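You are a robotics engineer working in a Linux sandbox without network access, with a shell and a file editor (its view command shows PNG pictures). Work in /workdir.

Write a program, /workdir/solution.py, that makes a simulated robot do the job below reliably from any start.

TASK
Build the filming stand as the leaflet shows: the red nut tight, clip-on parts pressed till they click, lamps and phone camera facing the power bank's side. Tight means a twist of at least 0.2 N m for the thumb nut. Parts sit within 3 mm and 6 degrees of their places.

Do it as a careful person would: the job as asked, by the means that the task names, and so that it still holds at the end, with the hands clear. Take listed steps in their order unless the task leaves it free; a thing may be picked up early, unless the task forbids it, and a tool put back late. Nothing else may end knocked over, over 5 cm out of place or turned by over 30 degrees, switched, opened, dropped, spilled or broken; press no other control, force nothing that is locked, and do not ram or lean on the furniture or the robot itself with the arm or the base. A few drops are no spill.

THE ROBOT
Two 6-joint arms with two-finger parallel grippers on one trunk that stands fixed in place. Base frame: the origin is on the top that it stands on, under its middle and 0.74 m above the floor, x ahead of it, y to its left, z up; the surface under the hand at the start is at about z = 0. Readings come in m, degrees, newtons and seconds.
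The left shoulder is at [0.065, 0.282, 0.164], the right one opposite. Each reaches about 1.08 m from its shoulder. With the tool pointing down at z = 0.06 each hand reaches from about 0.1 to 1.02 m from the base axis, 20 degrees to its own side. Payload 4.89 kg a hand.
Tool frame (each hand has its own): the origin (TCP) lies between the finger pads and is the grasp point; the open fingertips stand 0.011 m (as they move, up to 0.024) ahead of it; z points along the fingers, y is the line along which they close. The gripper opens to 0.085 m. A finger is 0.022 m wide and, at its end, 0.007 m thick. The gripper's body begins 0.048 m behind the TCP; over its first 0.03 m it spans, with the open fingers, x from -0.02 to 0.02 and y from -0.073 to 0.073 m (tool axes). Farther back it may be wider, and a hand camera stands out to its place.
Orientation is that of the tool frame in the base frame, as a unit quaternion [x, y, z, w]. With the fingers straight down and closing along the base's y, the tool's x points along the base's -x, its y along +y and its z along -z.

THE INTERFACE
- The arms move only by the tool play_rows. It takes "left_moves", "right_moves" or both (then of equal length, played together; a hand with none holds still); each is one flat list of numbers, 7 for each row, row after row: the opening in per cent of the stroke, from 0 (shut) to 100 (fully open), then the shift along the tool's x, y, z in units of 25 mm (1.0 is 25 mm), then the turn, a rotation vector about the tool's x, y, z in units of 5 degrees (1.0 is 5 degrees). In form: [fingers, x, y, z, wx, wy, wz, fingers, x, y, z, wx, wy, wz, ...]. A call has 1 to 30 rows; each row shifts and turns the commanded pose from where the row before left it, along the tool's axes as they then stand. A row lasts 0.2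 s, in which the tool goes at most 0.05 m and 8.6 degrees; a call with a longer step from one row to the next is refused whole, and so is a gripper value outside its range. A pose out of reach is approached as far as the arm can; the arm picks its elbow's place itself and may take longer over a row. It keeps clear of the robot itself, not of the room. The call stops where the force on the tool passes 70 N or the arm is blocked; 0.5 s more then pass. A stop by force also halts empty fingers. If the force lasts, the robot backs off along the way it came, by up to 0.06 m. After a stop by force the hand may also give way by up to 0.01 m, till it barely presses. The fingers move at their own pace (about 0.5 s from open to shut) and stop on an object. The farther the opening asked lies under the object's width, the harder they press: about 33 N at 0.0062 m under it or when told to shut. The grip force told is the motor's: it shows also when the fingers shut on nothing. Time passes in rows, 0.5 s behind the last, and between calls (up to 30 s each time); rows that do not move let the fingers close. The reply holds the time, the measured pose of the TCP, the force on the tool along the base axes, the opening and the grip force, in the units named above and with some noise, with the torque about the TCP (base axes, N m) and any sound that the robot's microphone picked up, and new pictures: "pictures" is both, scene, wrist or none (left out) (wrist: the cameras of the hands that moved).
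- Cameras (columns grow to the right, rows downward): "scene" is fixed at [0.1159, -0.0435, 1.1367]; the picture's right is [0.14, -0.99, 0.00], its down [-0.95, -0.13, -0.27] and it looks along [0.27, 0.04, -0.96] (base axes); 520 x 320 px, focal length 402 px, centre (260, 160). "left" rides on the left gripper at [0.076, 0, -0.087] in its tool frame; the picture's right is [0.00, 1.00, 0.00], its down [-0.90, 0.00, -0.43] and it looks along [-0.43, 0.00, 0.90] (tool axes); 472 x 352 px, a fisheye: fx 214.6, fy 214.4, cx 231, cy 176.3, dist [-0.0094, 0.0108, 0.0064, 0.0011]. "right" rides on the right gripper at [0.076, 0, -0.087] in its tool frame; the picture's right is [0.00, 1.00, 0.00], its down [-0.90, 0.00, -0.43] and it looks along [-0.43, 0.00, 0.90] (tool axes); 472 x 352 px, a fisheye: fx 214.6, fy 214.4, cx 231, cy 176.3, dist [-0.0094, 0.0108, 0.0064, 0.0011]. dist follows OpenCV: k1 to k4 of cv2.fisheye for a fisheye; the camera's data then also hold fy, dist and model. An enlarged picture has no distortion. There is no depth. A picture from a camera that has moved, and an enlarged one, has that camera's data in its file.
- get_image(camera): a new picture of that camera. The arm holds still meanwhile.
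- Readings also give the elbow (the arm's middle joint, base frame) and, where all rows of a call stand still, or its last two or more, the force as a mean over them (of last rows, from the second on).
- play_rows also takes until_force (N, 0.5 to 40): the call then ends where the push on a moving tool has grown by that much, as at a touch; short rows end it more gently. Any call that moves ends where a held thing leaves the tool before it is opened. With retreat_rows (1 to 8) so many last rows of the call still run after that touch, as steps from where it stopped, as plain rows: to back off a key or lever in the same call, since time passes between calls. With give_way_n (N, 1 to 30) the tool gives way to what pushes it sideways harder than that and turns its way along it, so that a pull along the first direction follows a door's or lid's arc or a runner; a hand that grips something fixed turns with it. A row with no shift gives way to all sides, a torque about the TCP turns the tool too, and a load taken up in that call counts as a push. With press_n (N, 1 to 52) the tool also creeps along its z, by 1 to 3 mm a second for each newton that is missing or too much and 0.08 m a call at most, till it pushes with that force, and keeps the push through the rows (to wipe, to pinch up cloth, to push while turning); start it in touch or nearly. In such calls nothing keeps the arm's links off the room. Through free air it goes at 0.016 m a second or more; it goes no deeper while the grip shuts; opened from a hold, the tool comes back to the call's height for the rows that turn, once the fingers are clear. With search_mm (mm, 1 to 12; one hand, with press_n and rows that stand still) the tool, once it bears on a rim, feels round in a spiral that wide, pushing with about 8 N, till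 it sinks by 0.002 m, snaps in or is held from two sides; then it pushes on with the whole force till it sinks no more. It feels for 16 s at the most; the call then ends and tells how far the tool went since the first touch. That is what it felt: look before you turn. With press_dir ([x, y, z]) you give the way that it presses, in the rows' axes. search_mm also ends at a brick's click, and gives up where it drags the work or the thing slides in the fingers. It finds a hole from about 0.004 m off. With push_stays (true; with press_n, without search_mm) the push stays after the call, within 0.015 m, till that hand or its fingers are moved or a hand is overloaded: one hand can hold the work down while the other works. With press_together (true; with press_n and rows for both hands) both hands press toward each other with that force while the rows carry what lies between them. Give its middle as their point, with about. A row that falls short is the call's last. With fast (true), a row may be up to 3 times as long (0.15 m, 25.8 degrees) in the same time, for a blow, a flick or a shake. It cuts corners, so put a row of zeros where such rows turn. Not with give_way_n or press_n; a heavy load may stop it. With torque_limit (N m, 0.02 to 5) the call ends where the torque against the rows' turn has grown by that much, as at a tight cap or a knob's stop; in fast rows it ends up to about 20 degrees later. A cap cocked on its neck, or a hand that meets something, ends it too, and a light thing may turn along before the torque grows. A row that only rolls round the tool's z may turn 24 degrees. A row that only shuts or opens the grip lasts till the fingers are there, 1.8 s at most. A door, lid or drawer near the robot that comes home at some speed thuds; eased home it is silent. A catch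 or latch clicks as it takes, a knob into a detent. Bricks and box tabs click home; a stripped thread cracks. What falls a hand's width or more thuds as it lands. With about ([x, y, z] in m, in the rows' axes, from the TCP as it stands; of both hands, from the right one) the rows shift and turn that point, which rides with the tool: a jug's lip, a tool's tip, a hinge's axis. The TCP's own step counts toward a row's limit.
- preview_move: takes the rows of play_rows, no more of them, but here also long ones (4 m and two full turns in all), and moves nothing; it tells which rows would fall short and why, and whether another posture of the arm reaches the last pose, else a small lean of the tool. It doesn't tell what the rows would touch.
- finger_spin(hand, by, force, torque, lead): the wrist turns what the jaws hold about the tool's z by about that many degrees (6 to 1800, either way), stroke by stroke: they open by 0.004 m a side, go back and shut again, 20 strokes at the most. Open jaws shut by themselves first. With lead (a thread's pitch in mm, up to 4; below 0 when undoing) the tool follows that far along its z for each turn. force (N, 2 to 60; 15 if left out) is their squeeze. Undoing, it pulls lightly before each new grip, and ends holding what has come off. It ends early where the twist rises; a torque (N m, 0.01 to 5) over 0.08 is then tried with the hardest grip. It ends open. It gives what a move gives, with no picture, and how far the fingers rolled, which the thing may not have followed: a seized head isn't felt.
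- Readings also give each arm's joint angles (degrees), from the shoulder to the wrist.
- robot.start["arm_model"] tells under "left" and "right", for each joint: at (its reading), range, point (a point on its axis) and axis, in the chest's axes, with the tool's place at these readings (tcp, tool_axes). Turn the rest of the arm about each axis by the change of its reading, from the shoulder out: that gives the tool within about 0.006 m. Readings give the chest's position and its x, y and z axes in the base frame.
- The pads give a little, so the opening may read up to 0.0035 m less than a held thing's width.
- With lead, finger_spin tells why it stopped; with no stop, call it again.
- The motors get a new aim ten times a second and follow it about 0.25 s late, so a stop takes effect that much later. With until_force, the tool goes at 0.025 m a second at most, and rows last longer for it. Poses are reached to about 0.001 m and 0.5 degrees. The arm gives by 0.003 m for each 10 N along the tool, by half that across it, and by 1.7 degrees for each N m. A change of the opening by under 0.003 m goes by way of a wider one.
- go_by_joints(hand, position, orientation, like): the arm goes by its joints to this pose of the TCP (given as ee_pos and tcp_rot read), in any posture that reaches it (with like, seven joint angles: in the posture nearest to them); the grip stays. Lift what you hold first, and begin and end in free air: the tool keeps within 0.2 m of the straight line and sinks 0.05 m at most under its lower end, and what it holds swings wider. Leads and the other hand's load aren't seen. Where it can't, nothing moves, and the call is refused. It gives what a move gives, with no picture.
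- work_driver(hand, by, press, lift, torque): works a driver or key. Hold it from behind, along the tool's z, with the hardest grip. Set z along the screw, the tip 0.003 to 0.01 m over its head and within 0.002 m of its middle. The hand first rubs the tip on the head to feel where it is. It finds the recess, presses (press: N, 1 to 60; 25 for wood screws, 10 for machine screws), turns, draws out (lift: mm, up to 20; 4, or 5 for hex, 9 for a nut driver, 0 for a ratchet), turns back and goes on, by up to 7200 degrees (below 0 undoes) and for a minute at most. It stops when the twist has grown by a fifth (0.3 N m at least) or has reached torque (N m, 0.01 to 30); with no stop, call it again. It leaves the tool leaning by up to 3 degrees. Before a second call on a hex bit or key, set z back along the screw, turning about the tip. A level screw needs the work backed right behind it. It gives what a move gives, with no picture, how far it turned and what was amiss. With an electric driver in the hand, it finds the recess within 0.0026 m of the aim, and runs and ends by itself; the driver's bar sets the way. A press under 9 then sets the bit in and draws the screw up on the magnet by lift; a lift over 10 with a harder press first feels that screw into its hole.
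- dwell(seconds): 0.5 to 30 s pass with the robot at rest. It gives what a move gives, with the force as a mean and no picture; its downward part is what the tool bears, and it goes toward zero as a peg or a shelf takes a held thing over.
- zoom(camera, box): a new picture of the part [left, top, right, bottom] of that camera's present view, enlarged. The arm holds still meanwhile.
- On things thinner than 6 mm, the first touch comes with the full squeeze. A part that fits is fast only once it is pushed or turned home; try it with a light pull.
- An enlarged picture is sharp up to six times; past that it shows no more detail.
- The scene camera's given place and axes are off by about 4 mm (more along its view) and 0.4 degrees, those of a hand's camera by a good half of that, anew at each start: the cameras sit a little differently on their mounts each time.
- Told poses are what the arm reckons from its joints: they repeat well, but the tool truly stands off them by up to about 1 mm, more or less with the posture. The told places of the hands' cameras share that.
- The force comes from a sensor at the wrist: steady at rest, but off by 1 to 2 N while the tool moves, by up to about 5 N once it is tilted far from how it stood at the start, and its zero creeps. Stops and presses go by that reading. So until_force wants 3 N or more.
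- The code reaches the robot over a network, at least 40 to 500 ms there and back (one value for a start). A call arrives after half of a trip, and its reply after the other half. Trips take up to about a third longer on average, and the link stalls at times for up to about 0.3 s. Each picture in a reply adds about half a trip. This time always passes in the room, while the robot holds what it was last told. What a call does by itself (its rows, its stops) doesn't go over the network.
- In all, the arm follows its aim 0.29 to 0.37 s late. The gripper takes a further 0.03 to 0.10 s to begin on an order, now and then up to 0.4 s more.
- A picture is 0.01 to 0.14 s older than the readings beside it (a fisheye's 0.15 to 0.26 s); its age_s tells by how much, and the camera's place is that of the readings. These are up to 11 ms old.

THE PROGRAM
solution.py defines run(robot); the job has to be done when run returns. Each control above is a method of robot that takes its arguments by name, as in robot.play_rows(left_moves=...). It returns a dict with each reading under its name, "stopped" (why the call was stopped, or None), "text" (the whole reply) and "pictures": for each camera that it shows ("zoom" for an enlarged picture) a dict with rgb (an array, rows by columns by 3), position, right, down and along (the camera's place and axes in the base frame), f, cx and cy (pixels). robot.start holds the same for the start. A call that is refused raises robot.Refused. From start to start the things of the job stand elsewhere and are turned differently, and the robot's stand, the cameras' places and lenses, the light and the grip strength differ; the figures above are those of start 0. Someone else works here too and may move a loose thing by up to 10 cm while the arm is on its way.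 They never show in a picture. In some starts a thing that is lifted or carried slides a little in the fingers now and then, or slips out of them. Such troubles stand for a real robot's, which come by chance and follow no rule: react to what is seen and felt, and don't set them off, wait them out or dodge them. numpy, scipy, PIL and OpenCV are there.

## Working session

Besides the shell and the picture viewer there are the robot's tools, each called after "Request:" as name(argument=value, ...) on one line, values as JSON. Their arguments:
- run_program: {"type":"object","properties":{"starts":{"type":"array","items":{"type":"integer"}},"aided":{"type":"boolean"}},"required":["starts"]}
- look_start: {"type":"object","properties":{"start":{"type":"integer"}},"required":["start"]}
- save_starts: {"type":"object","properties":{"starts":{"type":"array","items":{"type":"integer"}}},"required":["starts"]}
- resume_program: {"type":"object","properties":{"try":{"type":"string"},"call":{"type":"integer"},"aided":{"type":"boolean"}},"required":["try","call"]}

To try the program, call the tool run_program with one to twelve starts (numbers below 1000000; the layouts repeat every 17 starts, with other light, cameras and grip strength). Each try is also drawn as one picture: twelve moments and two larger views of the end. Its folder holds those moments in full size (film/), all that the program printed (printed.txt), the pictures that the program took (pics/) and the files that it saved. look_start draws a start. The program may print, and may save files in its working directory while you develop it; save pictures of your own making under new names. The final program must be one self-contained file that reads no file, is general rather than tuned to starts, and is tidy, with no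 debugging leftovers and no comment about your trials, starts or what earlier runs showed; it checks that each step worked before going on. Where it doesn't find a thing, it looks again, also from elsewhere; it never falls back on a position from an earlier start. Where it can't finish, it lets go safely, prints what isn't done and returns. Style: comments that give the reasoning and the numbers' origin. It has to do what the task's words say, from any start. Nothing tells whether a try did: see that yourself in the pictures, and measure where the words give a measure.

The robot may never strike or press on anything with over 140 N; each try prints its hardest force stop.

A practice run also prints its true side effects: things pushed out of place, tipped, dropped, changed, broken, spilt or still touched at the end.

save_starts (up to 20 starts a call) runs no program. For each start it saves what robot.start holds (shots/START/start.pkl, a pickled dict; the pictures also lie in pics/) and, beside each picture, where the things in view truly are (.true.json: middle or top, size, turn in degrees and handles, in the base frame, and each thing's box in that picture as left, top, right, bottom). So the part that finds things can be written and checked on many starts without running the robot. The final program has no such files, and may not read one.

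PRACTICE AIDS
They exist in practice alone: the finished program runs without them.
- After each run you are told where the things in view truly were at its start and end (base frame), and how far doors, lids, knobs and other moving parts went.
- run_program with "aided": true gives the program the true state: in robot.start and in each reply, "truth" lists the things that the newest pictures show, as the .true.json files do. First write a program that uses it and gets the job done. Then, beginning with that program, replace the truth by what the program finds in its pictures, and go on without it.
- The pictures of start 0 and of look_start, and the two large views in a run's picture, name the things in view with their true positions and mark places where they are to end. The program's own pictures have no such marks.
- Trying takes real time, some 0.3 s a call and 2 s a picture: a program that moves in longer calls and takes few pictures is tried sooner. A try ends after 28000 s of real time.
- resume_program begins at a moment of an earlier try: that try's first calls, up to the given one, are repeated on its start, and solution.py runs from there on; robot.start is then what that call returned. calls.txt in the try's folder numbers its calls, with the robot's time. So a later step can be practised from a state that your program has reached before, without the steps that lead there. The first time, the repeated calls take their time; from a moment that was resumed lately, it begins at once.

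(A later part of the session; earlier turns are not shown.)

```bash
cd /workdir; cat dev/p1_geom.py dev/p5_parts.py dev/p4_kin.py
```

```text
import collections
import functools
import itertools

import cv2
import numpy as np
from scipy.spatial import ConvexHull
from scipy.spatial.distance import cdist
from scipy.spatial.transform import Rotation

MM = 0.001
DEG = np.pi / 180
HANDS = ("left", "right")


class Trouble(Exception):
    """A step did not work out; the text says what was seen or felt."""


class NoWay(Trouble):
    """No clear way was found."""


class Lost(Trouble):
    """A thing was looked for all over the table in vain."""


# ----------------------------------------------------------------------------
# Poses: 4 x 4 matrices
# ----------------------------------------------------------------------------

def pose(at=(0, 0, 0), turn=(0, 0, 0)):
    """The pose with this origin and this rotation vector."""
    T = np.eye(4)
    T[:3, :3] = cv2.Rodrigues(np.array(turn, float))[0]
    T[:3, 3] = at
    return T


def flat(x, y, z=0.0, yaw=0.0):
    return pose((x, y, z), (0, 0, yaw))


def inv(T):
    out = np.eye(4)
    out[:3, :3] = T[:3, :3].T
    out[:3, 3] = -T[:3, :3].T @ T[:3, 3]
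    return out


def apply(T, points):
    return np.asarray(points, float) @ T[:3, :3].T + T[:3, 3]


def moved(T, by):
    """T shifted along the base axes."""
    return pose(by) @ T


def raised(T, by):
    return moved(T, (0, 0, by))


def turned(T, yaw, about):
    """T turned about the vertical through a point of its own frame."""
    centre = apply(T, about)
    return pose(centre, (0, 0, yaw)) @ pose(-centre) @ T


def turn_of(T):
    return Rotation.from_matrix(T[:3, :3]).as_rotvec()


def yaw_of(T):
    return np.arctan2(T[1, 0], T[0, 0])


def lean_of(T):
    """The angle between a pose's z and the vertical."""
    return np.arccos(np.clip(T[2, 2], -1, 1))


def apart(A, B):
    """Distance and angle between two poses."""
    return np.linalg.norm(A[:3, 3] - B[:3, 3]), np.linalg.norm(turn_of(inv(A) @ B))


def between(A, B, s):
    T = A @ pose(turn=s * turn_of(inv(A) @ B))
    T[:3, 3] = (1 - s) * A[:3, 3] + s * B[:3, 3]
    return T


def unit(v):
    return v / np.maximum(np.linalg.norm(v, axis=-1, keepdims=True), 1e-12)


def tool_down(at, yaw=0.0, tilt=0.0):
    """A tool pose with the fingers down. At yaw 0 the camera is on the -x side;
    a tilt swings the fingers away from the camera, about the closing line."""
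    return pose(at, (0, 0, yaw)) @ pose(turn=(0, np.pi - tilt, 0))


# ----------------------------------------------------------------------------
# The kit. Sizes are in mm, measured in close-ups of the parts. Each part's frame
# has z up from its underside and its front (the power bank's side) towards -y.
# ----------------------------------------------------------------------------

def both_sides(x0, x1, *rest):
    return [box(-x1, -x0, *rest), box(x0, x1, *rest)]


SHAPES = {
    "foot": Shape([box(-85, 85, -68, 68, 0, 16, "dark", 1.0)]
                  + frame(0, 30, (16.7, 16.7), (10.6, 10.6), 16, 40, "dark")
                  + frame(0, -36, (51, 27), (47.1, 23.2), 16, 23, "dark"), spacing=2.5),
    "power bank": Shape([box(-46, 46, -22, 22, 0, 22, "yellow", 2.0), box(-29, 29, -3.5, 3.5, 21, 22.05, "dark")]),
    "column": Shape([box(-18, 18, -18, 18, 106, 110, "metal", 0.4), box(-6.9, 6.9, -6.9, 6.9, 110, 117.5, "metal", 1.2),
                     disc(0, 0, 3.8, 117.5, 126.3, "pale"), disc(0, 0, 3.8, 126.3, 128, "pale", 2.7),
                     box(-10, 10, -10, 10, 0, 106, "pale", 0.8)]),
    "bar": Shape(both_sides(7.3, 150, -28, 28, 0, 8, "dark", 0.4)
                 + [box(-7.3, 7.3, -28, 6.7, 0, 8, "dark", 0.4), box(-7.3, 7.3, 21.3, 28, 0, 8, "dark", 0.4),
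                    box(-20, 20, -20, -14, 8, 18, "bright", 1.2), disc(60, 15, 4, 8, 19, "bright")]
                 + both_sides(114, 130, -2, 6, 8, 18, "bright", 1.2), spacing=2.0),
    "nut": Shape([disc(0, 0, 13.15, 0, 10.8, "red")], [bore(0, 0, 4.1, 10.8), bore(0, 0, 4.1, 0, -1)], 1.0),
    "cradle": Shape([box(-36, 36, -10, 10, 10, 15, "dark"), box(-36, 36, -10, -4.3, 15, 31, "dark"),
                     box(-36, 36, 4.3, 10, 15, 31, "dark")] + frame(0, 0, (36, 10), (20.3, 3.3), 0, 10, "dark")),
    "microphone": Shape([disc(0, 0, 12.8, 0, 12.6, "dark"), disc(0, 0, 7.85, 12.6, 56, "pale"),
                         disc(0, 0, 7.95, 56, 73, "dark"), disc(0, 0, 7.95, 73, 75, "dark", 6)], spacing=1.2),
    "lamp": Shape([box(-17, 17, -13, 13, 0, 12, "dark"), box(-27, 27, -13, 13, 12, 66, "dark"),
                   box(-27, 27, -20.6, -13, 12, 16.5, "dark"), box(-23, 23, -13.05, -12, 17, 63, "bright")]
                  + both_sides(23.7, 27, -17.2, -13, 16.5, 60.3, "dark")
                  + both_sides(19.1, 27, -20.6, -17.2, 16.5, 60.3, "dark")),
    "windshield": Shape([disc(0, 0, 16, 0, 24, "green")] + dome(16, 24, "green"), [bore(0, 0, 9, 0, -1)], 1.2),
    "blue filter": Shape([box(-23, 23, -1.5, 1.5, 0, 68, "blue", 0.5)]),
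    "orange filter": Shape([box(-23, 23, -1.5, 1.5, 0, 68, "orange", 0.5)]),
    "phone": Shape([box(-68, 68, -4, 4, 0, 66, "purple", 1.5), box(-63, 63, 3, 4.05, 5, 61, "glass"),
                    box(-55, -46, -4.05, -3, 46.5, 55.5, "glass"), box(-42, -33, -4.05, -3, 46.5, 55.5, "glass")]),
    "block": Shape([box(-120, 120, -50, 50, 0, 10, "wood")]
                   + frame(-35, 29, (75, 11), (68.7, 4.8), 10, 26, "wood")
                   + frame(-79.5, -31, (30.5, 8), (24, 2.3), 10, 26, "wood")
                   + frame(2.5, -31, (30.5, 8), (24, 2.3), 10, 26, "wood")
                   + frame(91.5, 0, (19, 19), (11, 11), 10, 28, "wood"), spacing=3.0),
    "bar rest": Shape(both_sides(84, 96, -35, 35, 0, 12, "wood") + [box(-84, 84, -6, 6, 0, 6, "wood")], spacing=2.0),
    # The leaflet leans; the two finished stands printed at its foot serve to find it.
    "leaflet": Shape([box(25, 179, 36, 62, -3, 0.3, "ink", 0), box(59, 145, 10, 74, -3, 0.3, "ink", 0),
                      box(-141, -60, 52, 72, -3, 0.05, "ink"), box(-125, -80, 15, 29, -3, 0.05, "ink"),
                      box(-210, 210, 0, 322, -3, 0, "pale"), box(-200, 200, 30, 310, -20, -3, "pale")], spacing=4.0),
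}

# How things stand at the start, where that isn't simply upright on the table. The block's
# floor is 10 mm up. The bar lies on its 12 mm high rest, or with one edge on it.
ON_BLOCK = flat(0, 0, 0.01)
RESTS = {"leaflet": [pose(turn=(55 * DEG, 0, 0))], "phone": [ON_BLOCK], "blue filter": [ON_BLOCK], "orange filter": [ON_BLOCK],
         "bar": [flat(0, 0, 0.011)] + [pose((0, 0, 0.008), (roll * DEG, 0, 0)) for roll in (-15, 15)]}

# The leaflet's steps in order: the part, its host, its place on that, how deep the two engage,
# and whether it clips on. Bank and column are one step; the column would be in the hand's way.
# Left and right are as the leaflet shows them, from the power bank's side.
Step = collections.namedtuple("Step", "host place depth clips")
STEPS = {name: Step(host, np.array(place) * MM, depth * MM, clips) for name, host, place, depth, clips in (
    ("power bank", "foot", (0, -36, 16), 7, False),
    ("column", "foot", (0, 30, 16), 24, True),
    ("bar", "column", (0, -14, 110), 18, False),
    ("nut", "bar", (0, 14, 8), 10, False),
    ("cradle", "bar", (0, -17, 8), 10, True),
    ("microphone", "bar", (60, 15, 8), 12, True),
    ("left lamp", "bar", (-122, 2, 8), 10, True),
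    ("right lamp", "bar", (122, 2, 8), 10, True),
    ("windshield", "microphone", (0, 0, 51), 24, True),
    ("blue filter", "left lamp", (0, -15.1, 16.5), 50, False),
    ("orange filter", "right lamp", (0, -15.1, 16.5), 50, False),
    ("phone", "cradle", (0, 0, 15), 16, False))}
NAMES = ["leaflet", "foot", "block", "bar rest", *STEPS]

# The robot's middle post with its plate, and the pole that leans back from it
POST = [(Shape([disc(0, 0, 48, 0, 90, "dark"), box(-115, 75, -28, 28, 88, 112, "dark")]), np.eye(4)),
        (Shape([disc(0, 0, 18, 0, 950, "dark")]), pose((-0.004, 0, 0.1), (0, -13.2 * DEG, 0)))]

STROKE = 0.085


def fingertip(opening):
    """How far the fingertips stand ahead of the TCP: 11 mm when open, more as
    the 57.5 mm links, 37 mm out and 44 mm forward when open, swing in."""
    out = 0.037 - (STROKE - opening) / 2
    return 0.011 + np.sqrt(0.0575 ** 2 - out ** 2) - 0.044


@functools.cache
def gripper(width):
    """The gripper at an opening in whole mm (tool frame, from pictures by the
    other hand): its shape, and points on it to test for collisions."""
    y, tip = width / 2, fingertip(width * MM) / MM
    finger = [(11, y, y + 7.5, tip - 37.5, tip), (8, y + 7.5, y + 13.5, tip - 38, tip - 6),
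              (15, y + 1, y + 22, tip - 52, tip - 37.5), (12, y + 18, y + 33, tip - 60, tip - 42),
              (12, (y + 18 + 52) / 2, (y + 33 + 69) / 2, -72, tip - 56), (12, 42, 69, -92, -64),
              (20, (y + 7) / 2, max(y + 10, 21), -66, tip - 50)]
    fingers = [box(-x, x, *sorted((way * a, way * b)), z0, z1, "dark")
               for x, a, b, z0, z1 in finger for way in (-1, 1)]
    body = [box(-20, 20, -24, 24, -66, -48, "dark"), box(-20, 20, -42, 42, -97, -66, "dark"),
            disc(0, 0, 38, -165, -95, "dark"), box(-56, -30, -15, 15, -123, -82, "dark")]
    camera = [box(38, 70, -5, 5, -126, -100, "dark"), box(62, 100, -15, 15, -118, -82, "dark")]
    points = np.vstack([Shape(fingers[:4]).skin(0.005), Shape(fingers[4:] + body + camera).skin(0.014)])
    return Shape(fingers + body), points


def kind_of(name):
    return "lamp" if name.endswith("lamp") else name


@functools.cache
def assembly(base, *names):
    """The shape of a thing with these parts mounted on it, in the leaflet's order."""
    if not names:
        return SHAPES[kind_of(base)]
    places, solids = {base: np.zeros(3)}, []
    for name in names:
        places[name] = places[STEPS[name].host] + STEPS[name].place
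    for name, place in places.items():
        solids += [dict(s, lo=s["lo"] + place, hi=s["hi"] + place) for s in SHAPES[kind_of(name)].solids]
    return Shape(solids, spacing=2.0)


class Thing:
    """Something on the table, if wanted as one with these parts on it. T is where it was last
    seen or put, missing whether it has to be looked for, host the thing that it is mounted on."""

    def __init__(self, name, *mounted):
        self.name, self.kind = name, kind_of(name)
        self.shape = assembly(name, *mounted)
        self.skin = self.shape.skin(0.006)
        self.T = self.host = None
        self.missing = True

    @property
    def points(self):
        return apply(self.T, self.skin)

    @property
    def centre(self):
        return apply(self.T, self.shape.centre)


# ----------------------------------------------------------------------------
# The arm's kinematics and its outline
# ----------------------------------------------------------------------------

class Linkage:
    """Closed-form kinematics of one arm, elbow up, with the lengths that the
    robot's arm model gives. The left arm is the right one's mirror image."""

    def __init__(self, start, hand):
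        model = start["arm_model"][hand]
        point = np.array(model["point"])
        across = np.array(model["axis"][1])
        self.mirror = np.array([1.0, -1.0 if hand == "left" else 1.0, 1.0])
        self.base = point[0] + start["chest position"]

        def in_plane(v):
            return np.linalg.norm(v - (v @ across) * across)

        self.upper = in_plane(point[3] - point[1])
        self.fore = in_plane(point[4] - point[3])
        self.offset = abs((point[5] - point[0]) @ across)
        self.wrist = abs((point[6] - point[5]) @ model["axis"][5])
        self.tool = abs((np.array(model["tcp"]) - point[5]) @ model["axis"][6])
        self.limits = np.delete(np.array(model["range"]), 2, axis=0) * DEG

    def joints(self, T):
        """The six joint angles for a tool pose, or None where it is out of reach."""
        x, z = T[:3, 0] * self.mirror, T[:3, 2] * self.mirror
        w = (T[:3, 3] - self.base) * self.mirror - self.tool * z
        radius = np.hypot(w[0], w[1])
        # Within 2 cm of the dead cylinder round the base the first joint races.
        if radius < self.offset + 0.02:
            return None
        swing = np.arctan2(w[1], w[0]) - np.arcsin(self.offset / radius)
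        out = np.array([np.cos(swing), np.sin(swing), 0])
        side = np.array([-out[1], out[0], 0])
        z_out, z_side = z @ out, z @ side
        pitch = np.arctan2(-z_out, -z[2])
        link = np.cos(pitch) * out - np.array([0, 0, np.sin(pitch)])
        r, h = w @ out - self.wrist * np.cos(pitch), w[2] + self.wrist * np.sin(pitch)
        bend = (r * r + h * h - self.upper ** 2 - self.fore ** 2) / (2 * self.upper * self.fore)
        if abs(bend) > 0.98 or abs(z_side) > 0.95:
            return None
        elbow = np.arccos(bend)
        lift = np.arctan2(r, h) - np.arctan2(self.fore * np.sin(elbow), self.upper + self.fore * bend)
        roll = np.arctan2(-np.cross(link, x) @ z, -link @ x)
        q = np.array([swing, lift, elbow, lift + elbow - pitch, np.arccos(z_side), roll])
        inside = (q > self.limits[:, 0] + 3 * DEG) & (q < self.limits[:, 1] - 3 * DEG)
        return q if inside.all() else None

    def forward(self, q):
        """The tool pose and the links as capsules (end, end, radius). The radii
        are those of the arm's housings as the scene camera shows them."""
        up = np.array([0, 0, 1.0])
        out = np.array([np.cos(q[0]), np.sin(q[0]), 0])
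        side = np.array([-out[1], out[0], 0])
        elbow = self.upper * (np.sin(q[1]) * out + np.cos(q[1]) * up)
        wrist = elbow + self.fore * (np.sin(q[1] + q[2]) * out + np.cos(q[1] + q[2]) * up)
        pitch = q[1] + q[2] - q[3]
        link = np.cos(pitch) * out - np.sin(pitch) * up
        z = np.cos(q[4]) * side - np.sin(q[4]) * (np.sin(pitch) * out + np.cos(pitch) * up)
        x = -np.cos(q[5]) * link - np.sin(q[5]) * np.cross(z, link)
        knuckle = wrist + self.offset * side
        centre = knuckle + self.wrist * link
        ends = np.array([
            (-0.15 * up, 0.02 * up), (0.04 * side, 0.158 * side),
            (0.138 * side, elbow + 0.138 * side), (elbow + 0.02 * side, elbow + 0.15 * side),
            (elbow + 0.007 * side, wrist + 0.007 * side), (wrist - 0.013 * side, knuckle),
            (knuckle - 0.015 * link, centre), (centre - 0.02 * z, centre + 0.1 * z)])
        radii = np.array([0.064, 0.062, 0.052, 0.06, 0.042, 0.043, 0.043, 0.043])
        T = np.eye(4)
        x, z = x * self.mirror, z * self.mirror
        T[:3, :3] = np.array([x, np.cross(z, x), z]).T
        T[:3, 3] = (centre + self.tool * z * self.mirror) * self.mirror + self.base
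        return T, ends * self.mirror + self.base, radii
```

```bash
cd /workdir; cat dev/p6_arm.py dev/p7_eyes.py
```

```text
# ----------------------------------------------------------------------------
# Moving one arm
# ----------------------------------------------------------------------------

class Arm:
    """One arm: its readings, what it holds, and its moves."""

    def __init__(self, robot, hand):
        self.robot, self.hand = robot, hand
        self.linkage = Linkage(robot.start, hand)
        self.order = STROKE    # the commanded opening
        self.load = None       # the Thing in the fingers
        self.hold = None       # its pose in the tool frame
        self.width = 0.0       # the opening at which it was gripped
        self.sounds = []       # all that was heard during this arm's moves
        self.read(robot.start)
        self.aim = self.T      # the commanded pose, as far as it is known

    def read(self, reply):
        self.reply = reply
        self.T = pose(reply[self.hand + "_ee_pos"],
                      Rotation.from_quat(reply[self.hand + "_tcp_rot"]).as_rotvec())
        self.opening = reply[self.hand + "_opening"]
        self.force = np.array(reply.get(self.hand + "_mean force", reply[self.hand + "_wrist_force"]))
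        self.q = np.delete(reply[self.hand + "_joint angles"], 2) * DEG
        self.twist = np.array(reply[self.hand + "_torque"]) @ -self.T[:3, 2]  # against a turn about the fingers
        self.sounds += str(reply.get("heard", "")).replace(",", " ").split()
        if self.load:
            self.load.T = self.T @ self.hold

    def rows(self, poses):
        """Rows that lead from the commanded pose through these poses."""
        rows, at = [], self.aim
        for T in poses:
            step = inv(at) @ T
            rows.append([100 * self.order / STROKE, *step[:3, 3] / 0.025, *turn_of(step) / (5 * DEG)])
            at = T
        return rows

    def play(self, rows, **options):
        moves = {self.hand + "_moves": [float(v) for row in rows for v in row]}
        self.read(self.robot.play_rows(**moves, **options))
        self.check_load()
        return self.reply

    def check_load(self):
        # Fingers that were told to shut go on shutting once the part is gone.
        gone = "left the" in (self.reply["stopped"] or "")
        if self.load and (gone or self.opening < max(self.width - 0.004, 0.4 * self.width)):
            thing, self.load, self.aim = self.load, None, self.T
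            thing.missing = True
            raise Trouble(f"the {thing.name} slipped out of the fingers")

    def follow(self, poses, step=0.04, settle=2, **options):
        """Go through the poses along straight lines. Still rows at the end let the
        arm, which lags by 0.3 s, come to rest. Returns why it stopped, if it did."""
        path, at = [], self.aim
        for T in poses:
            distance, angle = apart(at, T)
            count = max(1, int(np.ceil(max(distance / step, angle / (8 * DEG)))))
            path += [between(at, T, k / count) for k in range(1, count + 1)]
            at = T
        far = apart(self.aim, at)[0] > 0.02 or len(path) > 5
        path += [at] * settle
        while path:
            # The arm lags, so a call that ends in mid-path would leave a wrong reading.
            stopped = self.play(self.rows(path[:30]), **options)["stopped"]
            self.aim, path = path[:30][-1], path[30:]
            if stopped:
                self.aim = self.T
                return stopped
        if far:
            self.come_to_rest()
            self.aim = self.T
        return None

    def come_to_rest(self):
        """Wait till the arm, which creeps up to its aim for a second or so, stands still."""
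        for _ in range(4):
            before = self.T
            self.play(self.rows([self.aim]))
            if apart(before, self.T)[0] < 0.3 * MM:
                return

    def go(self, poses, step=0.04, settle=2, **options):
        """A move through free air, which has to arrive."""
        stopped = self.follow(poses, step, settle, **options)
        distance, angle = apart(self.T, poses[-1])
        if stopped or distance > 0.008 or angle > 4 * DEG:
            self.aim = self.T
            raise Trouble(f"the {self.hand} arm fell short by {distance / MM:.0f} mm ({stopped})")

    def home_in(self, goal, point, tolerance):
        """Bring a point of the tool frame over its place at the goal. The joints
        stick on steps under 1 mm, so each correction goes by way of a small hop."""
        self.go([goal], step=0.01, settle=1)
        for _ in range(6):
            error = apply(goal, point) - apply(self.T, point)
            if np.hypot(*error[:2]) < tolerance:
                return
            target = moved(self.aim, 0.6 * error)
            self.follow([moved(target, (0.0015, 0.0015, 0.003)), target], settle=2)

    def push(self, depth, force):
        """Sink by up to this depth, till the force grows by so much; the push then
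        eases off. At 5 mm a second, the arm's lag adds no more than 5 N to it."""
        return self.follow([raised(self.aim, -depth)], step=MM, until_force=force)

    def roll(self, angle, step, lead=0.0, **options):
        """Turn about the fingers in steps of this size, advancing by the lead for each turn."""
        angles = np.linspace(0, angle, int(np.ceil(abs(angle) / step)) + 1)[1:]
        poses = [self.aim @ flat(0, 0, lead * a / (2 * np.pi), a) for a in angles]
        stopped = self.play(self.rows(poses + poses[-1:] * 2), **options)["stopped"]
        self.aim = self.T if stopped else poses[-1]
        return stopped

    def set_fingers(self, opening):
        self.order = float(np.clip(opening, 0, STROKE))
        self.play(self.rows([self.aim]))

    def preview(self, poses):
        """What the robot itself says of a path (30 rows at most)."""
        picks = np.unique(np.linspace(0, len(poses) - 1, 30).round().astype(int))
        moves = [float(v) for row in self.rows([poses[k] for k in picks]) for v in row]
        return self.robot.preview_move(**{self.hand + "_moves": moves})["text"]

    def reaches(self, poses):
        return "fall short" not in self.preview(poses)


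# ----------------------------------------------------------------------------
# Keeping clear: of the things, the table, the post and the other arm
# ----------------------------------------------------------------------------

LINK_GAP = 0.008    # kept round the links, whose outline is known to about 5 mm
TRAVEL_GAP = 0.018  # kept round the gripper and its load in transit, where corners are cut
ARM_GAP = 0.015     # kept between the arms
CARRY = 0.016       # a row's step with a load: at 0.08 m a second, nothing is flung if it slips
# How many balls stand for each link: base, shoulder, upper arm, elbow, forearm, three of the wrist
BALLS = (4, 4, 12, 4, 13, 6, 5, 5)
LINK_OF_BALL = np.repeat(np.arange(len(BALLS)), BALLS)
SHARE_OF_BALL = np.concatenate([np.linspace(0, 1, n) for n in BALLS])[:, None]


def ball_gap(a, b):
    """The least gap between two sets of balls (rows of x, y, z, radius)."""
    return (cdist(a[:, :3], b[:, :3]) - a[:, 3:] - b[:, 3]).min()


class Posture:
    """An arm with its tool at a pose: balls along the links, and points on the
    gripper and on its load. q is None where the pose is out of reach."""

    def __init__(self, arm, T, opening, load=None, hold=None, q=None):
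        self.T = T
        self.q = arm.linkage.joints(T) if q is None else q
        if self.q is None:
            return
        _, ends, radii = arm.linkage.forward(self.q)
        ends = ends[LINK_OF_BALL]
        self.links = np.column_stack([ends[:, 0] + SHARE_OF_BALL * (ends[:, 1] - ends[:, 0]), radii[LINK_OF_BALL]])
        self.hand = apply(T, gripper(round(opening / MM))[1])
        self.cargo = apply(T @ hold, load.skin) if load else np.zeros((0, 3))
        points = np.vstack([self.hand[::7], self.cargo[::7]])
        self.tool = np.column_stack([points, np.full(len(points), 0.006)])
        self.balls = np.vstack([self.links, self.tool])
        # The gap between the arm's two ends
        self.own_gap = ball_gap(np.vstack([self.links[LINK_OF_BALL > 4], self.tool]), self.links[LINK_OF_BALL < 3])


def shape_gap(shape, T, points, radii=0.0, within=0.05):
    """The least gap between a shape and points or balls; no more than 'within' is told."""
    local = apply(inv(T), points)
    radii = np.broadcast_to(radii, len(points))
    near = (np.abs(local - shape.centre) - (shape.high - shape.centre)).max(1) - radii < within
    return min(within, (shape.distance(local[near]) - radii[near]).min()) if near.any() else within


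class Room:
    """Both arms and all things, and ways for an arm to go between them."""

    def __init__(self, robot):
        self.robot = robot
        self.arms = {hand: Arm(robot, hand) for hand in HANDS}
        self.things = {name: Thing(name) for name in NAMES}
        # The shoulders hang low enough to sweep the column over, so they swing no
        # farther out than they stood until it has been looked for.
        self.least_swing = {arm: arm.q[0] - 2 * DEG for arm in self.arms.values()}

    def other(self, arm):
        return self.arms["left" if arm.hand == "right" else "right"]

    def around(self, *skip):
        """(shape, pose) of each thing whose place is known, but for these."""
        return [(t.shape, t.T) for t in self.things.values() if not t.missing and t not in skip]

    def standing(self, *skip):
        return self.around(*skip, *(arm.load for arm in self.arms.values()))

    def family(self, thing):
        """A thing and all that is mounted on it."""
        family = [thing]
        for name in STEPS:
            if self.things[name].host in family:
                family.append(self.things[name])
        return family

    def whole(self, thing):
        """These as one thing."""
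        whole = Thing(*(member.name for member in self.family(thing)))
        whole.T = thing.T
        return whole

    def shift(self, thing, T):
        """Note a thing's new pose; what is mounted on it goes with it."""
        for member in self.family(thing)[1:]:
            member.T = T @ inv(thing.T) @ member.T
        thing.T, thing.missing = T, False

    def posture(self, arm, T=None):
        """The arm as it stands, or with its tool at T."""
        opening = arm.width if arm.load else max(arm.opening, arm.order)
        if T is None:
            return Posture(arm, arm.T, opening, arm.load, arm.hold, arm.q)
        return Posture(arm, T, opening, arm.load, arm.hold)

    def gap(self, arm, posture, things):
        """The gap round the gripper and its load; negative where they or
        a link would touch anything but the other arm's moving links."""
        if posture.q is None or posture.q[0] < self.least_swing.get(arm, -np.pi):
            return -1.0
        links = posture.links
        moving, reach = links[LINK_OF_BALL > 0], posture.balls
        base = self.other(arm).linkage.base
        other_base = np.array([[base[0], base[1], z, 0.066] for z in (0, 0.06, 0.12, 0.18)])
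        # The wall stands behind the leaflet, and other furniture beyond the table's ends.
        if (min(posture.own_gap, ball_gap(reach, other_base), (moving[:, 2] - moving[:, 3]).min()) < LINK_GAP
                or ball_gap(posture.tool, links[LINK_OF_BALL == 4]) < 0
                or (reach[:, 0] + reach[:, 3]).max() > 0.76 or (abs(reach[:, 1]) + reach[:, 3]).max() > 0.78):
            return -1.0
        points = np.vstack([posture.hand, posture.cargo])
        least = min(0.05, points[:, 2].min())
        # The shoulder touches things about 2 cm before its housing seems to.
        radii = moving[:, 3] + 0.022 * (LINK_OF_BALL[LINK_OF_BALL > 0] == 1)
        for shape, T in things + POST:
            to = apply(T, shape.centre)
            if (np.linalg.norm(moving[:, :3] - to, axis=1) - radii).min() < shape.reach + LINK_GAP:
                need = LINK_GAP if shape.high[2] + T[2, 3] > 0.085 else 0.0
                left = shape_gap(shape, T, moving[:, :3], radii, LINK_GAP)
                # An arm that stands closer than that already may still move away.
                if left < need and left < shape_gap(shape, T, self.posture(arm).links[LINK_OF_BALL > 0, :3], radii) - MM:
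                    return -1.0
            if np.linalg.norm(to - posture.T[:3, 3]) < shape.reach + 0.25:
                least = min(least, shape_gap(shape, T, points, within=least))
                if least <= 0:
                    return -1.0
        return least

    def sweep(self, arm, start, end):
        """Poses from start to end with the joints turning evenly, which keeps them
        within their ranges and bows the path round the arm's base."""
        a, b = arm.linkage.joints(start), arm.linkage.joints(end)
        if a is None or b is None:
            return None
        count = int(max(apart(start, end)[0] / 0.03, np.abs(b - a).max() / (7 * DEG))) + 1
        poses = []
        for s in np.linspace(0, 1, count + 1):
            T = arm.linkage.forward(a + s * (b - a))[0]
            T[2, 3] = (1 - s) * start[2, 3] + s * end[2, 3]
            poses.append(T)
        return poses

    def allows(self, arm, T):
        """Whether the robot's own guard, which keeps the hand 1 to 4 cm off the arm's
        base and the post, lets the tool come down to a pose, with 4 mm to spare."""
        posture = self.posture(arm, T)
        if posture.q is None:
            return False
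        post = min(shape_gap(shape, at, posture.balls[:, :3], posture.balls[:, 3]) for shape, at in POST)
        bases = [np.array([[*other.linkage.base, 0.066]]) for other in self.arms.values()]
        if min(posture.own_gap, post, ball_gap(posture.tool, np.vstack(bases))) > 0.045:
            return True
        near = T @ pose((0, 0, -0.1))
        across = self.sweep(arm, arm.T, raised(near, max(0, 0.35 - near[2, 3]))) or []
        towards = arm.linkage.base if posture.own_gap < post else np.zeros(3)
        path = across[::3] + across[-1:] + [near, T, moved(T, 0.004 * unit((towards - T[:3, 3]) * (1, 1, 0)))]
        return "robot's body" not in arm.preview(path)

    def routes(self, arm, goal):
        """Clear paths to the goal, each with the poses at which it was checked. First come
        those that go up, across and down, the lowest first; then roundabout ones."""
        start, things, dice = arm.T, self.standing(), np.random.default_rng(1)
        ends = [self.posture(arm), self.posture(arm, goal)]
        if self.gap(arm, ends[1], things) < 0.5 * MM:
            return
        # Someone may have moved a loose part, so the way leads over all of them.
        floor = 0.022 + max([0.07] + [self.things[name].shape.high[2] for name in STEPS if not self.things[name].host])
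        lows = [p.T[2, 3] + floor - np.vstack([p.hand, p.cargo])[:, 2].min() for p in ends]
        if apart(start, goal)[0] < 0.04:
            lows = [min(start[2, 3], goal[2, 3])] * 2

        def climb(T, height, slant):
            """Straight up or, by the slant's share, back along the fingers."""
            way = (0, 0, 1 - slant) - slant * T[:3, 2]
            return [moved(T, way * dz / max(way[2], 0.4)) for dz in np.linspace(0, max(height - T[2, 3], 0), 6)[1:]]

        def clear(poses, need):
            return all(self.gap(arm, self.posture(arm, T), things) >= need for T in poses)

        def roundabout():
            roll = np.interp(dice.random(), (0, 1), (ends[0].q[5], ends[1].q[5]))
            via = self.pose_by_base(arm, *dice.uniform((0, 0.25, 0.25), (70 * DEG, 0.55, 0.5)), roll)
            return np.add(lows, dice.exponential(0.05, 2)), dice.integers(0, 3, 2) / 2, [via]

        plain = [((height, height), (0, 0), []) for height in np.arange(max(lows), 0.56, 0.03)]
        for heights, slants, vias in plain + [roundabout() for _ in range(60)]:
            up, down = climb(start, heights[0], slants[0]), climb(goal, heights[1], slants[1])[::-1] + [goal]
            stops = up[-1:] + vias + down[:1]
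            legs = [self.sweep(arm, a, b) for a, b in zip(stops, stops[1:])]
            if None in legs:
                continue
            across = sum(legs, [])
            if clear(up[-1:] + down[:1] + across[::2], TRAVEL_GAP) and clear(up + down, 0.5 * MM):
                # A repeated pose is a still row, which keeps the corner from being cut.
                yield up[-1:] * 2 + across[1:] + down[:1] + [goal], up + across + down

    @staticmethod
    def pose_by_base(arm, swing, out, height, roll):
        """The tool pointing down, with the arm swung inwards and its wrist rolled so far."""
        link = arm.linkage
        local = apply(flat(0, 0, 0, swing), (out, link.offset, 0)) * link.mirror
        return tool_down((*(link.base + local)[:2], height), (swing - roll) * link.mirror[1])

    def parks(self, arm, balls):
        """Poses at which the arm is out of the way of these balls, the roomiest first."""
        roll, things, found = np.clip(arm.q[5], -160 * DEG, 160 * DEG), self.standing(), []
        for height, out, swing in itertools.product((0.45, 0.65), (0.4, 0.26), (-20, 0, -45, 20, 45, 70)):
            posture = self.posture(arm, self.pose_by_base(arm, swing * DEG, out, height, roll))
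            if self.gap(arm, posture, things) > TRAVEL_GAP:
                found.append((min(ball_gap(posture.balls, balls), 0.07), posture.T))
        return [T for gap, T in sorted(found, key=lambda pair: -pair[0]) if gap > ARM_GAP + 0.01]

    def has_room(self, arm, postures):
        """Whether the other arm could stand clear of these postures."""
        other, balls = self.other(arm), np.vstack([p.balls for p in postures])
        return ball_gap(self.posture(other).balls, balls) > ARM_GAP + 0.01 or bool(self.parks(other, balls))

    def make_way(self, arm, poses, need=ARM_GAP):
        """Park the other arm if it is in the way of the tool at these poses; False if it can't be."""
        other, postures = self.other(arm), [self.posture(arm, T) for T in poses]
        here = self.posture(arm).balls
        balls = np.vstack([p.balls for p in postures if p.q is not None])
        if ball_gap(self.posture(other).balls, balls) > need:
            return True
        for park in self.parks(other, np.vstack([balls, here]))[:3]:
            for path, checked in itertools.islice(self.routes(other, park), 3):
                if all(ball_gap(self.posture(other, T).balls, here) > ARM_GAP for T in checked) and other.reaches(path):
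                    other.go(path)
                    return True
        return False

    def travel(self, arm, goal, then=()):
        """Take the tool to the goal. 'then' holds the poses that come after it,
        for which the other arm has to make way as well."""
        other, then = self.other(arm), list(then)
        for retreat in (False, True) if all(self.allows(arm, T) for T in [goal] + then[-1:]) else ():
            # Where the arms block each other, this one first draws back to its own side.
            if retreat and not self.park(arm):
                break
            for k, (path, checked) in zip(range(24), self.routes(arm, goal)):
                poses = checked[::2] + [goal] + then
                if k in (0, 6):
                    free = self.make_way(arm, poses)
                else:
                    balls = self.posture(other).balls
                    free = all(p.q is None or ball_gap(p.balls, balls) > ARM_GAP for p in (self.posture(arm, T) for T in poses))
                if free and arm.reaches(path + then):
                    self.descend(arm, path)
                    return
        raise NoWay(f"the {arm.hand} arm finds no clear way to {np.round(goal[:3, 3], 2)}")

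    @staticmethod
    def descend(arm, path):
        """Follow a route. A load comes down the last 8 cm gently, in case the stand has been moved."""
        if not arm.load:
            return arm.go(path, step=0.045)
        drop = max(apart(*path[-2:])[0], 0.08)
        arm.go(path[:-1] + [between(path[-1], path[-2], 0.08 / drop)], step=CARRY, settle=1)
        arm.go(path[-1:], step=0.005, until_force=10)

    def park(self, arm):
        """Take the arm up to its own side, past the other one; False if there is no way."""
        balls = self.posture(self.other(arm)).balls
        for park in self.parks(arm, balls)[:3]:
            for path, checked in self.routes(arm, park):
                if all(ball_gap(self.posture(arm, T).balls, balls) > ARM_GAP for T in checked) and arm.reaches(path):
                    arm.go(path, step=CARRY if arm.load else 0.045)
                    return True
        return False


# ----------------------------------------------------------------------------
# Taking pictures
# ----------------------------------------------------------------------------

class Eyes:
    """The two hand cameras. mounts holds each one's true pose in its told frame."""

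    def __init__(self, room):
        self.room, self.robot = room, room.robot
        self.lenses = self.robot.start["pictures"]
        self.mounts = {hand: np.eye(4) for hand in HANDS}
        self.in_tool = {hand: inv(arm.T) @ camera_pose(self.lenses[hand]) for hand, arm in room.arms.items()}

    def screens(self):
        """The robot's own parts, as shapes that may hide something."""
        screens = list(POST)
        for arm in self.room.arms.values():
            screens.append((gripper(round(min(arm.opening, STROKE) / MM))[0], arm.T))
            screens.append((Shape([disc(0, 0, 76, 0, 25, "dark")]), flat(*arm.linkage.base[:2])))
            _, ends, radii = arm.linkage.forward(arm.q)
            for (a, b), radius in zip(ends, radii / MM + 4):
                z = unit(b - a)
                turn = unit(np.cross((0, 0, 1), z) + (1e-9, 0, 0)) * np.arccos(np.clip(z[2], -1, 1))
                length = np.linalg.norm(b - a) / MM
                # The last link ends at the gripper; its end must not swallow the hand's camera.
                beyond = 0 if np.linalg.norm(b - arm.T[:3, 3]) < 0.16 else radius
                screens.append((Shape([disc(0, 0, radius, -0.5 * radius, length + beyond, "dark")]), pose(a, turn)))
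        return screens

    def take(self, camera, window):
        picture = self.robot.zoom(camera=camera, box=[int(round(v)) for v in window])["pictures"]["zoom"]
        # The told places of tool and camera drift apart by up to 1 mm with the posture.
        # What counts is where things are from the tool, so the camera's is taken from that.
        tool = apply(camera_pose(picture), inv(self.in_tool[camera])[:3, 3])
        told = moved(camera_pose(picture), self.room.arms[camera].T[:3, 3] - tool)
        return View(picture, told @ self.mounts[camera], self.screens())

    def raw_pixels(self, camera, points):
        """Where points lie in a camera's whole picture; the fisheyes are
        equidistant to within 1 per cent, which is enough to frame a part."""
        lens = self.lenses[camera]
        local = apply(inv(self.room.arms[camera].T @ self.in_tool[camera]), points)
        angle = np.arctan2(np.hypot(local[:, :1], local[:, 1:2]), local[:, 2:])
        return unit(local[:, :2]) * angle * lens["f"] + (lens["cx"], lens["cy"])

    def close_up(self, camera, points, border=6):
        """An enlarged picture that frames the points."""
        size = np.array(self.lenses[camera]["rgb"].shape[1::-1])
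        pixels = self.raw_pixels(camera, np.asarray(points))
        low, high = np.clip(pixels.min(0) - border, 0, size), np.clip(pixels.max(0) + border, 0, size)
        # Past six times there is no more detail; past 50 degrees a flat picture is too stretched.
        half = np.clip((high - low) / 2, size.min() / 10, 130)
        middle = np.clip((low + high) / 2, half, size - half)
        return self.take(camera, [*(middle - half), *(middle + half)])

    def calibrate(self, arm):
        """Find the camera's true place, some 2 mm off the told one, by the pale strip that
        it sees on the side of each open fingertip; False if these can't be made out."""
        y = arm.opening / MM / 2
        strips = Shape([box(10.9, 11, *sorted((way * (y + 1.87), way * (y + 6.92))), -26.9, 7.1, "pale", 0)
                        for way in (-1, 1)], spacing=1.0)
        views = [self.close_up(arm.hand, apply(arm.T, [low, high]), 22) for low, high in zip(strips.lo, strips.hi)]
        for view in views:
            view.screens = []
        # The rubber's edges beside the strips can be mistaken for theirs, so several distances are tried.
        ray = unit(arm.T[:3, 3] - views[0].eye)
        free = freedoms(arm.T, x=0.005, y=0.006, z=0.004, rx=0.01, ry=0.01, rz=0.01)
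        fit = max((Fit(strips, moved(arm.T, d * MM * ray), views, free) for d in range(-8, 9, 4)), key=lambda f: f.score)
        if fit.score < 0.8:
            return False
        seen = inv(views[0].T) @ fit.T
        self.mounts[arm.hand] = self.mounts[arm.hand] @ inv(views[0].T) @ arm.T @ inv(seen)
        return True
```

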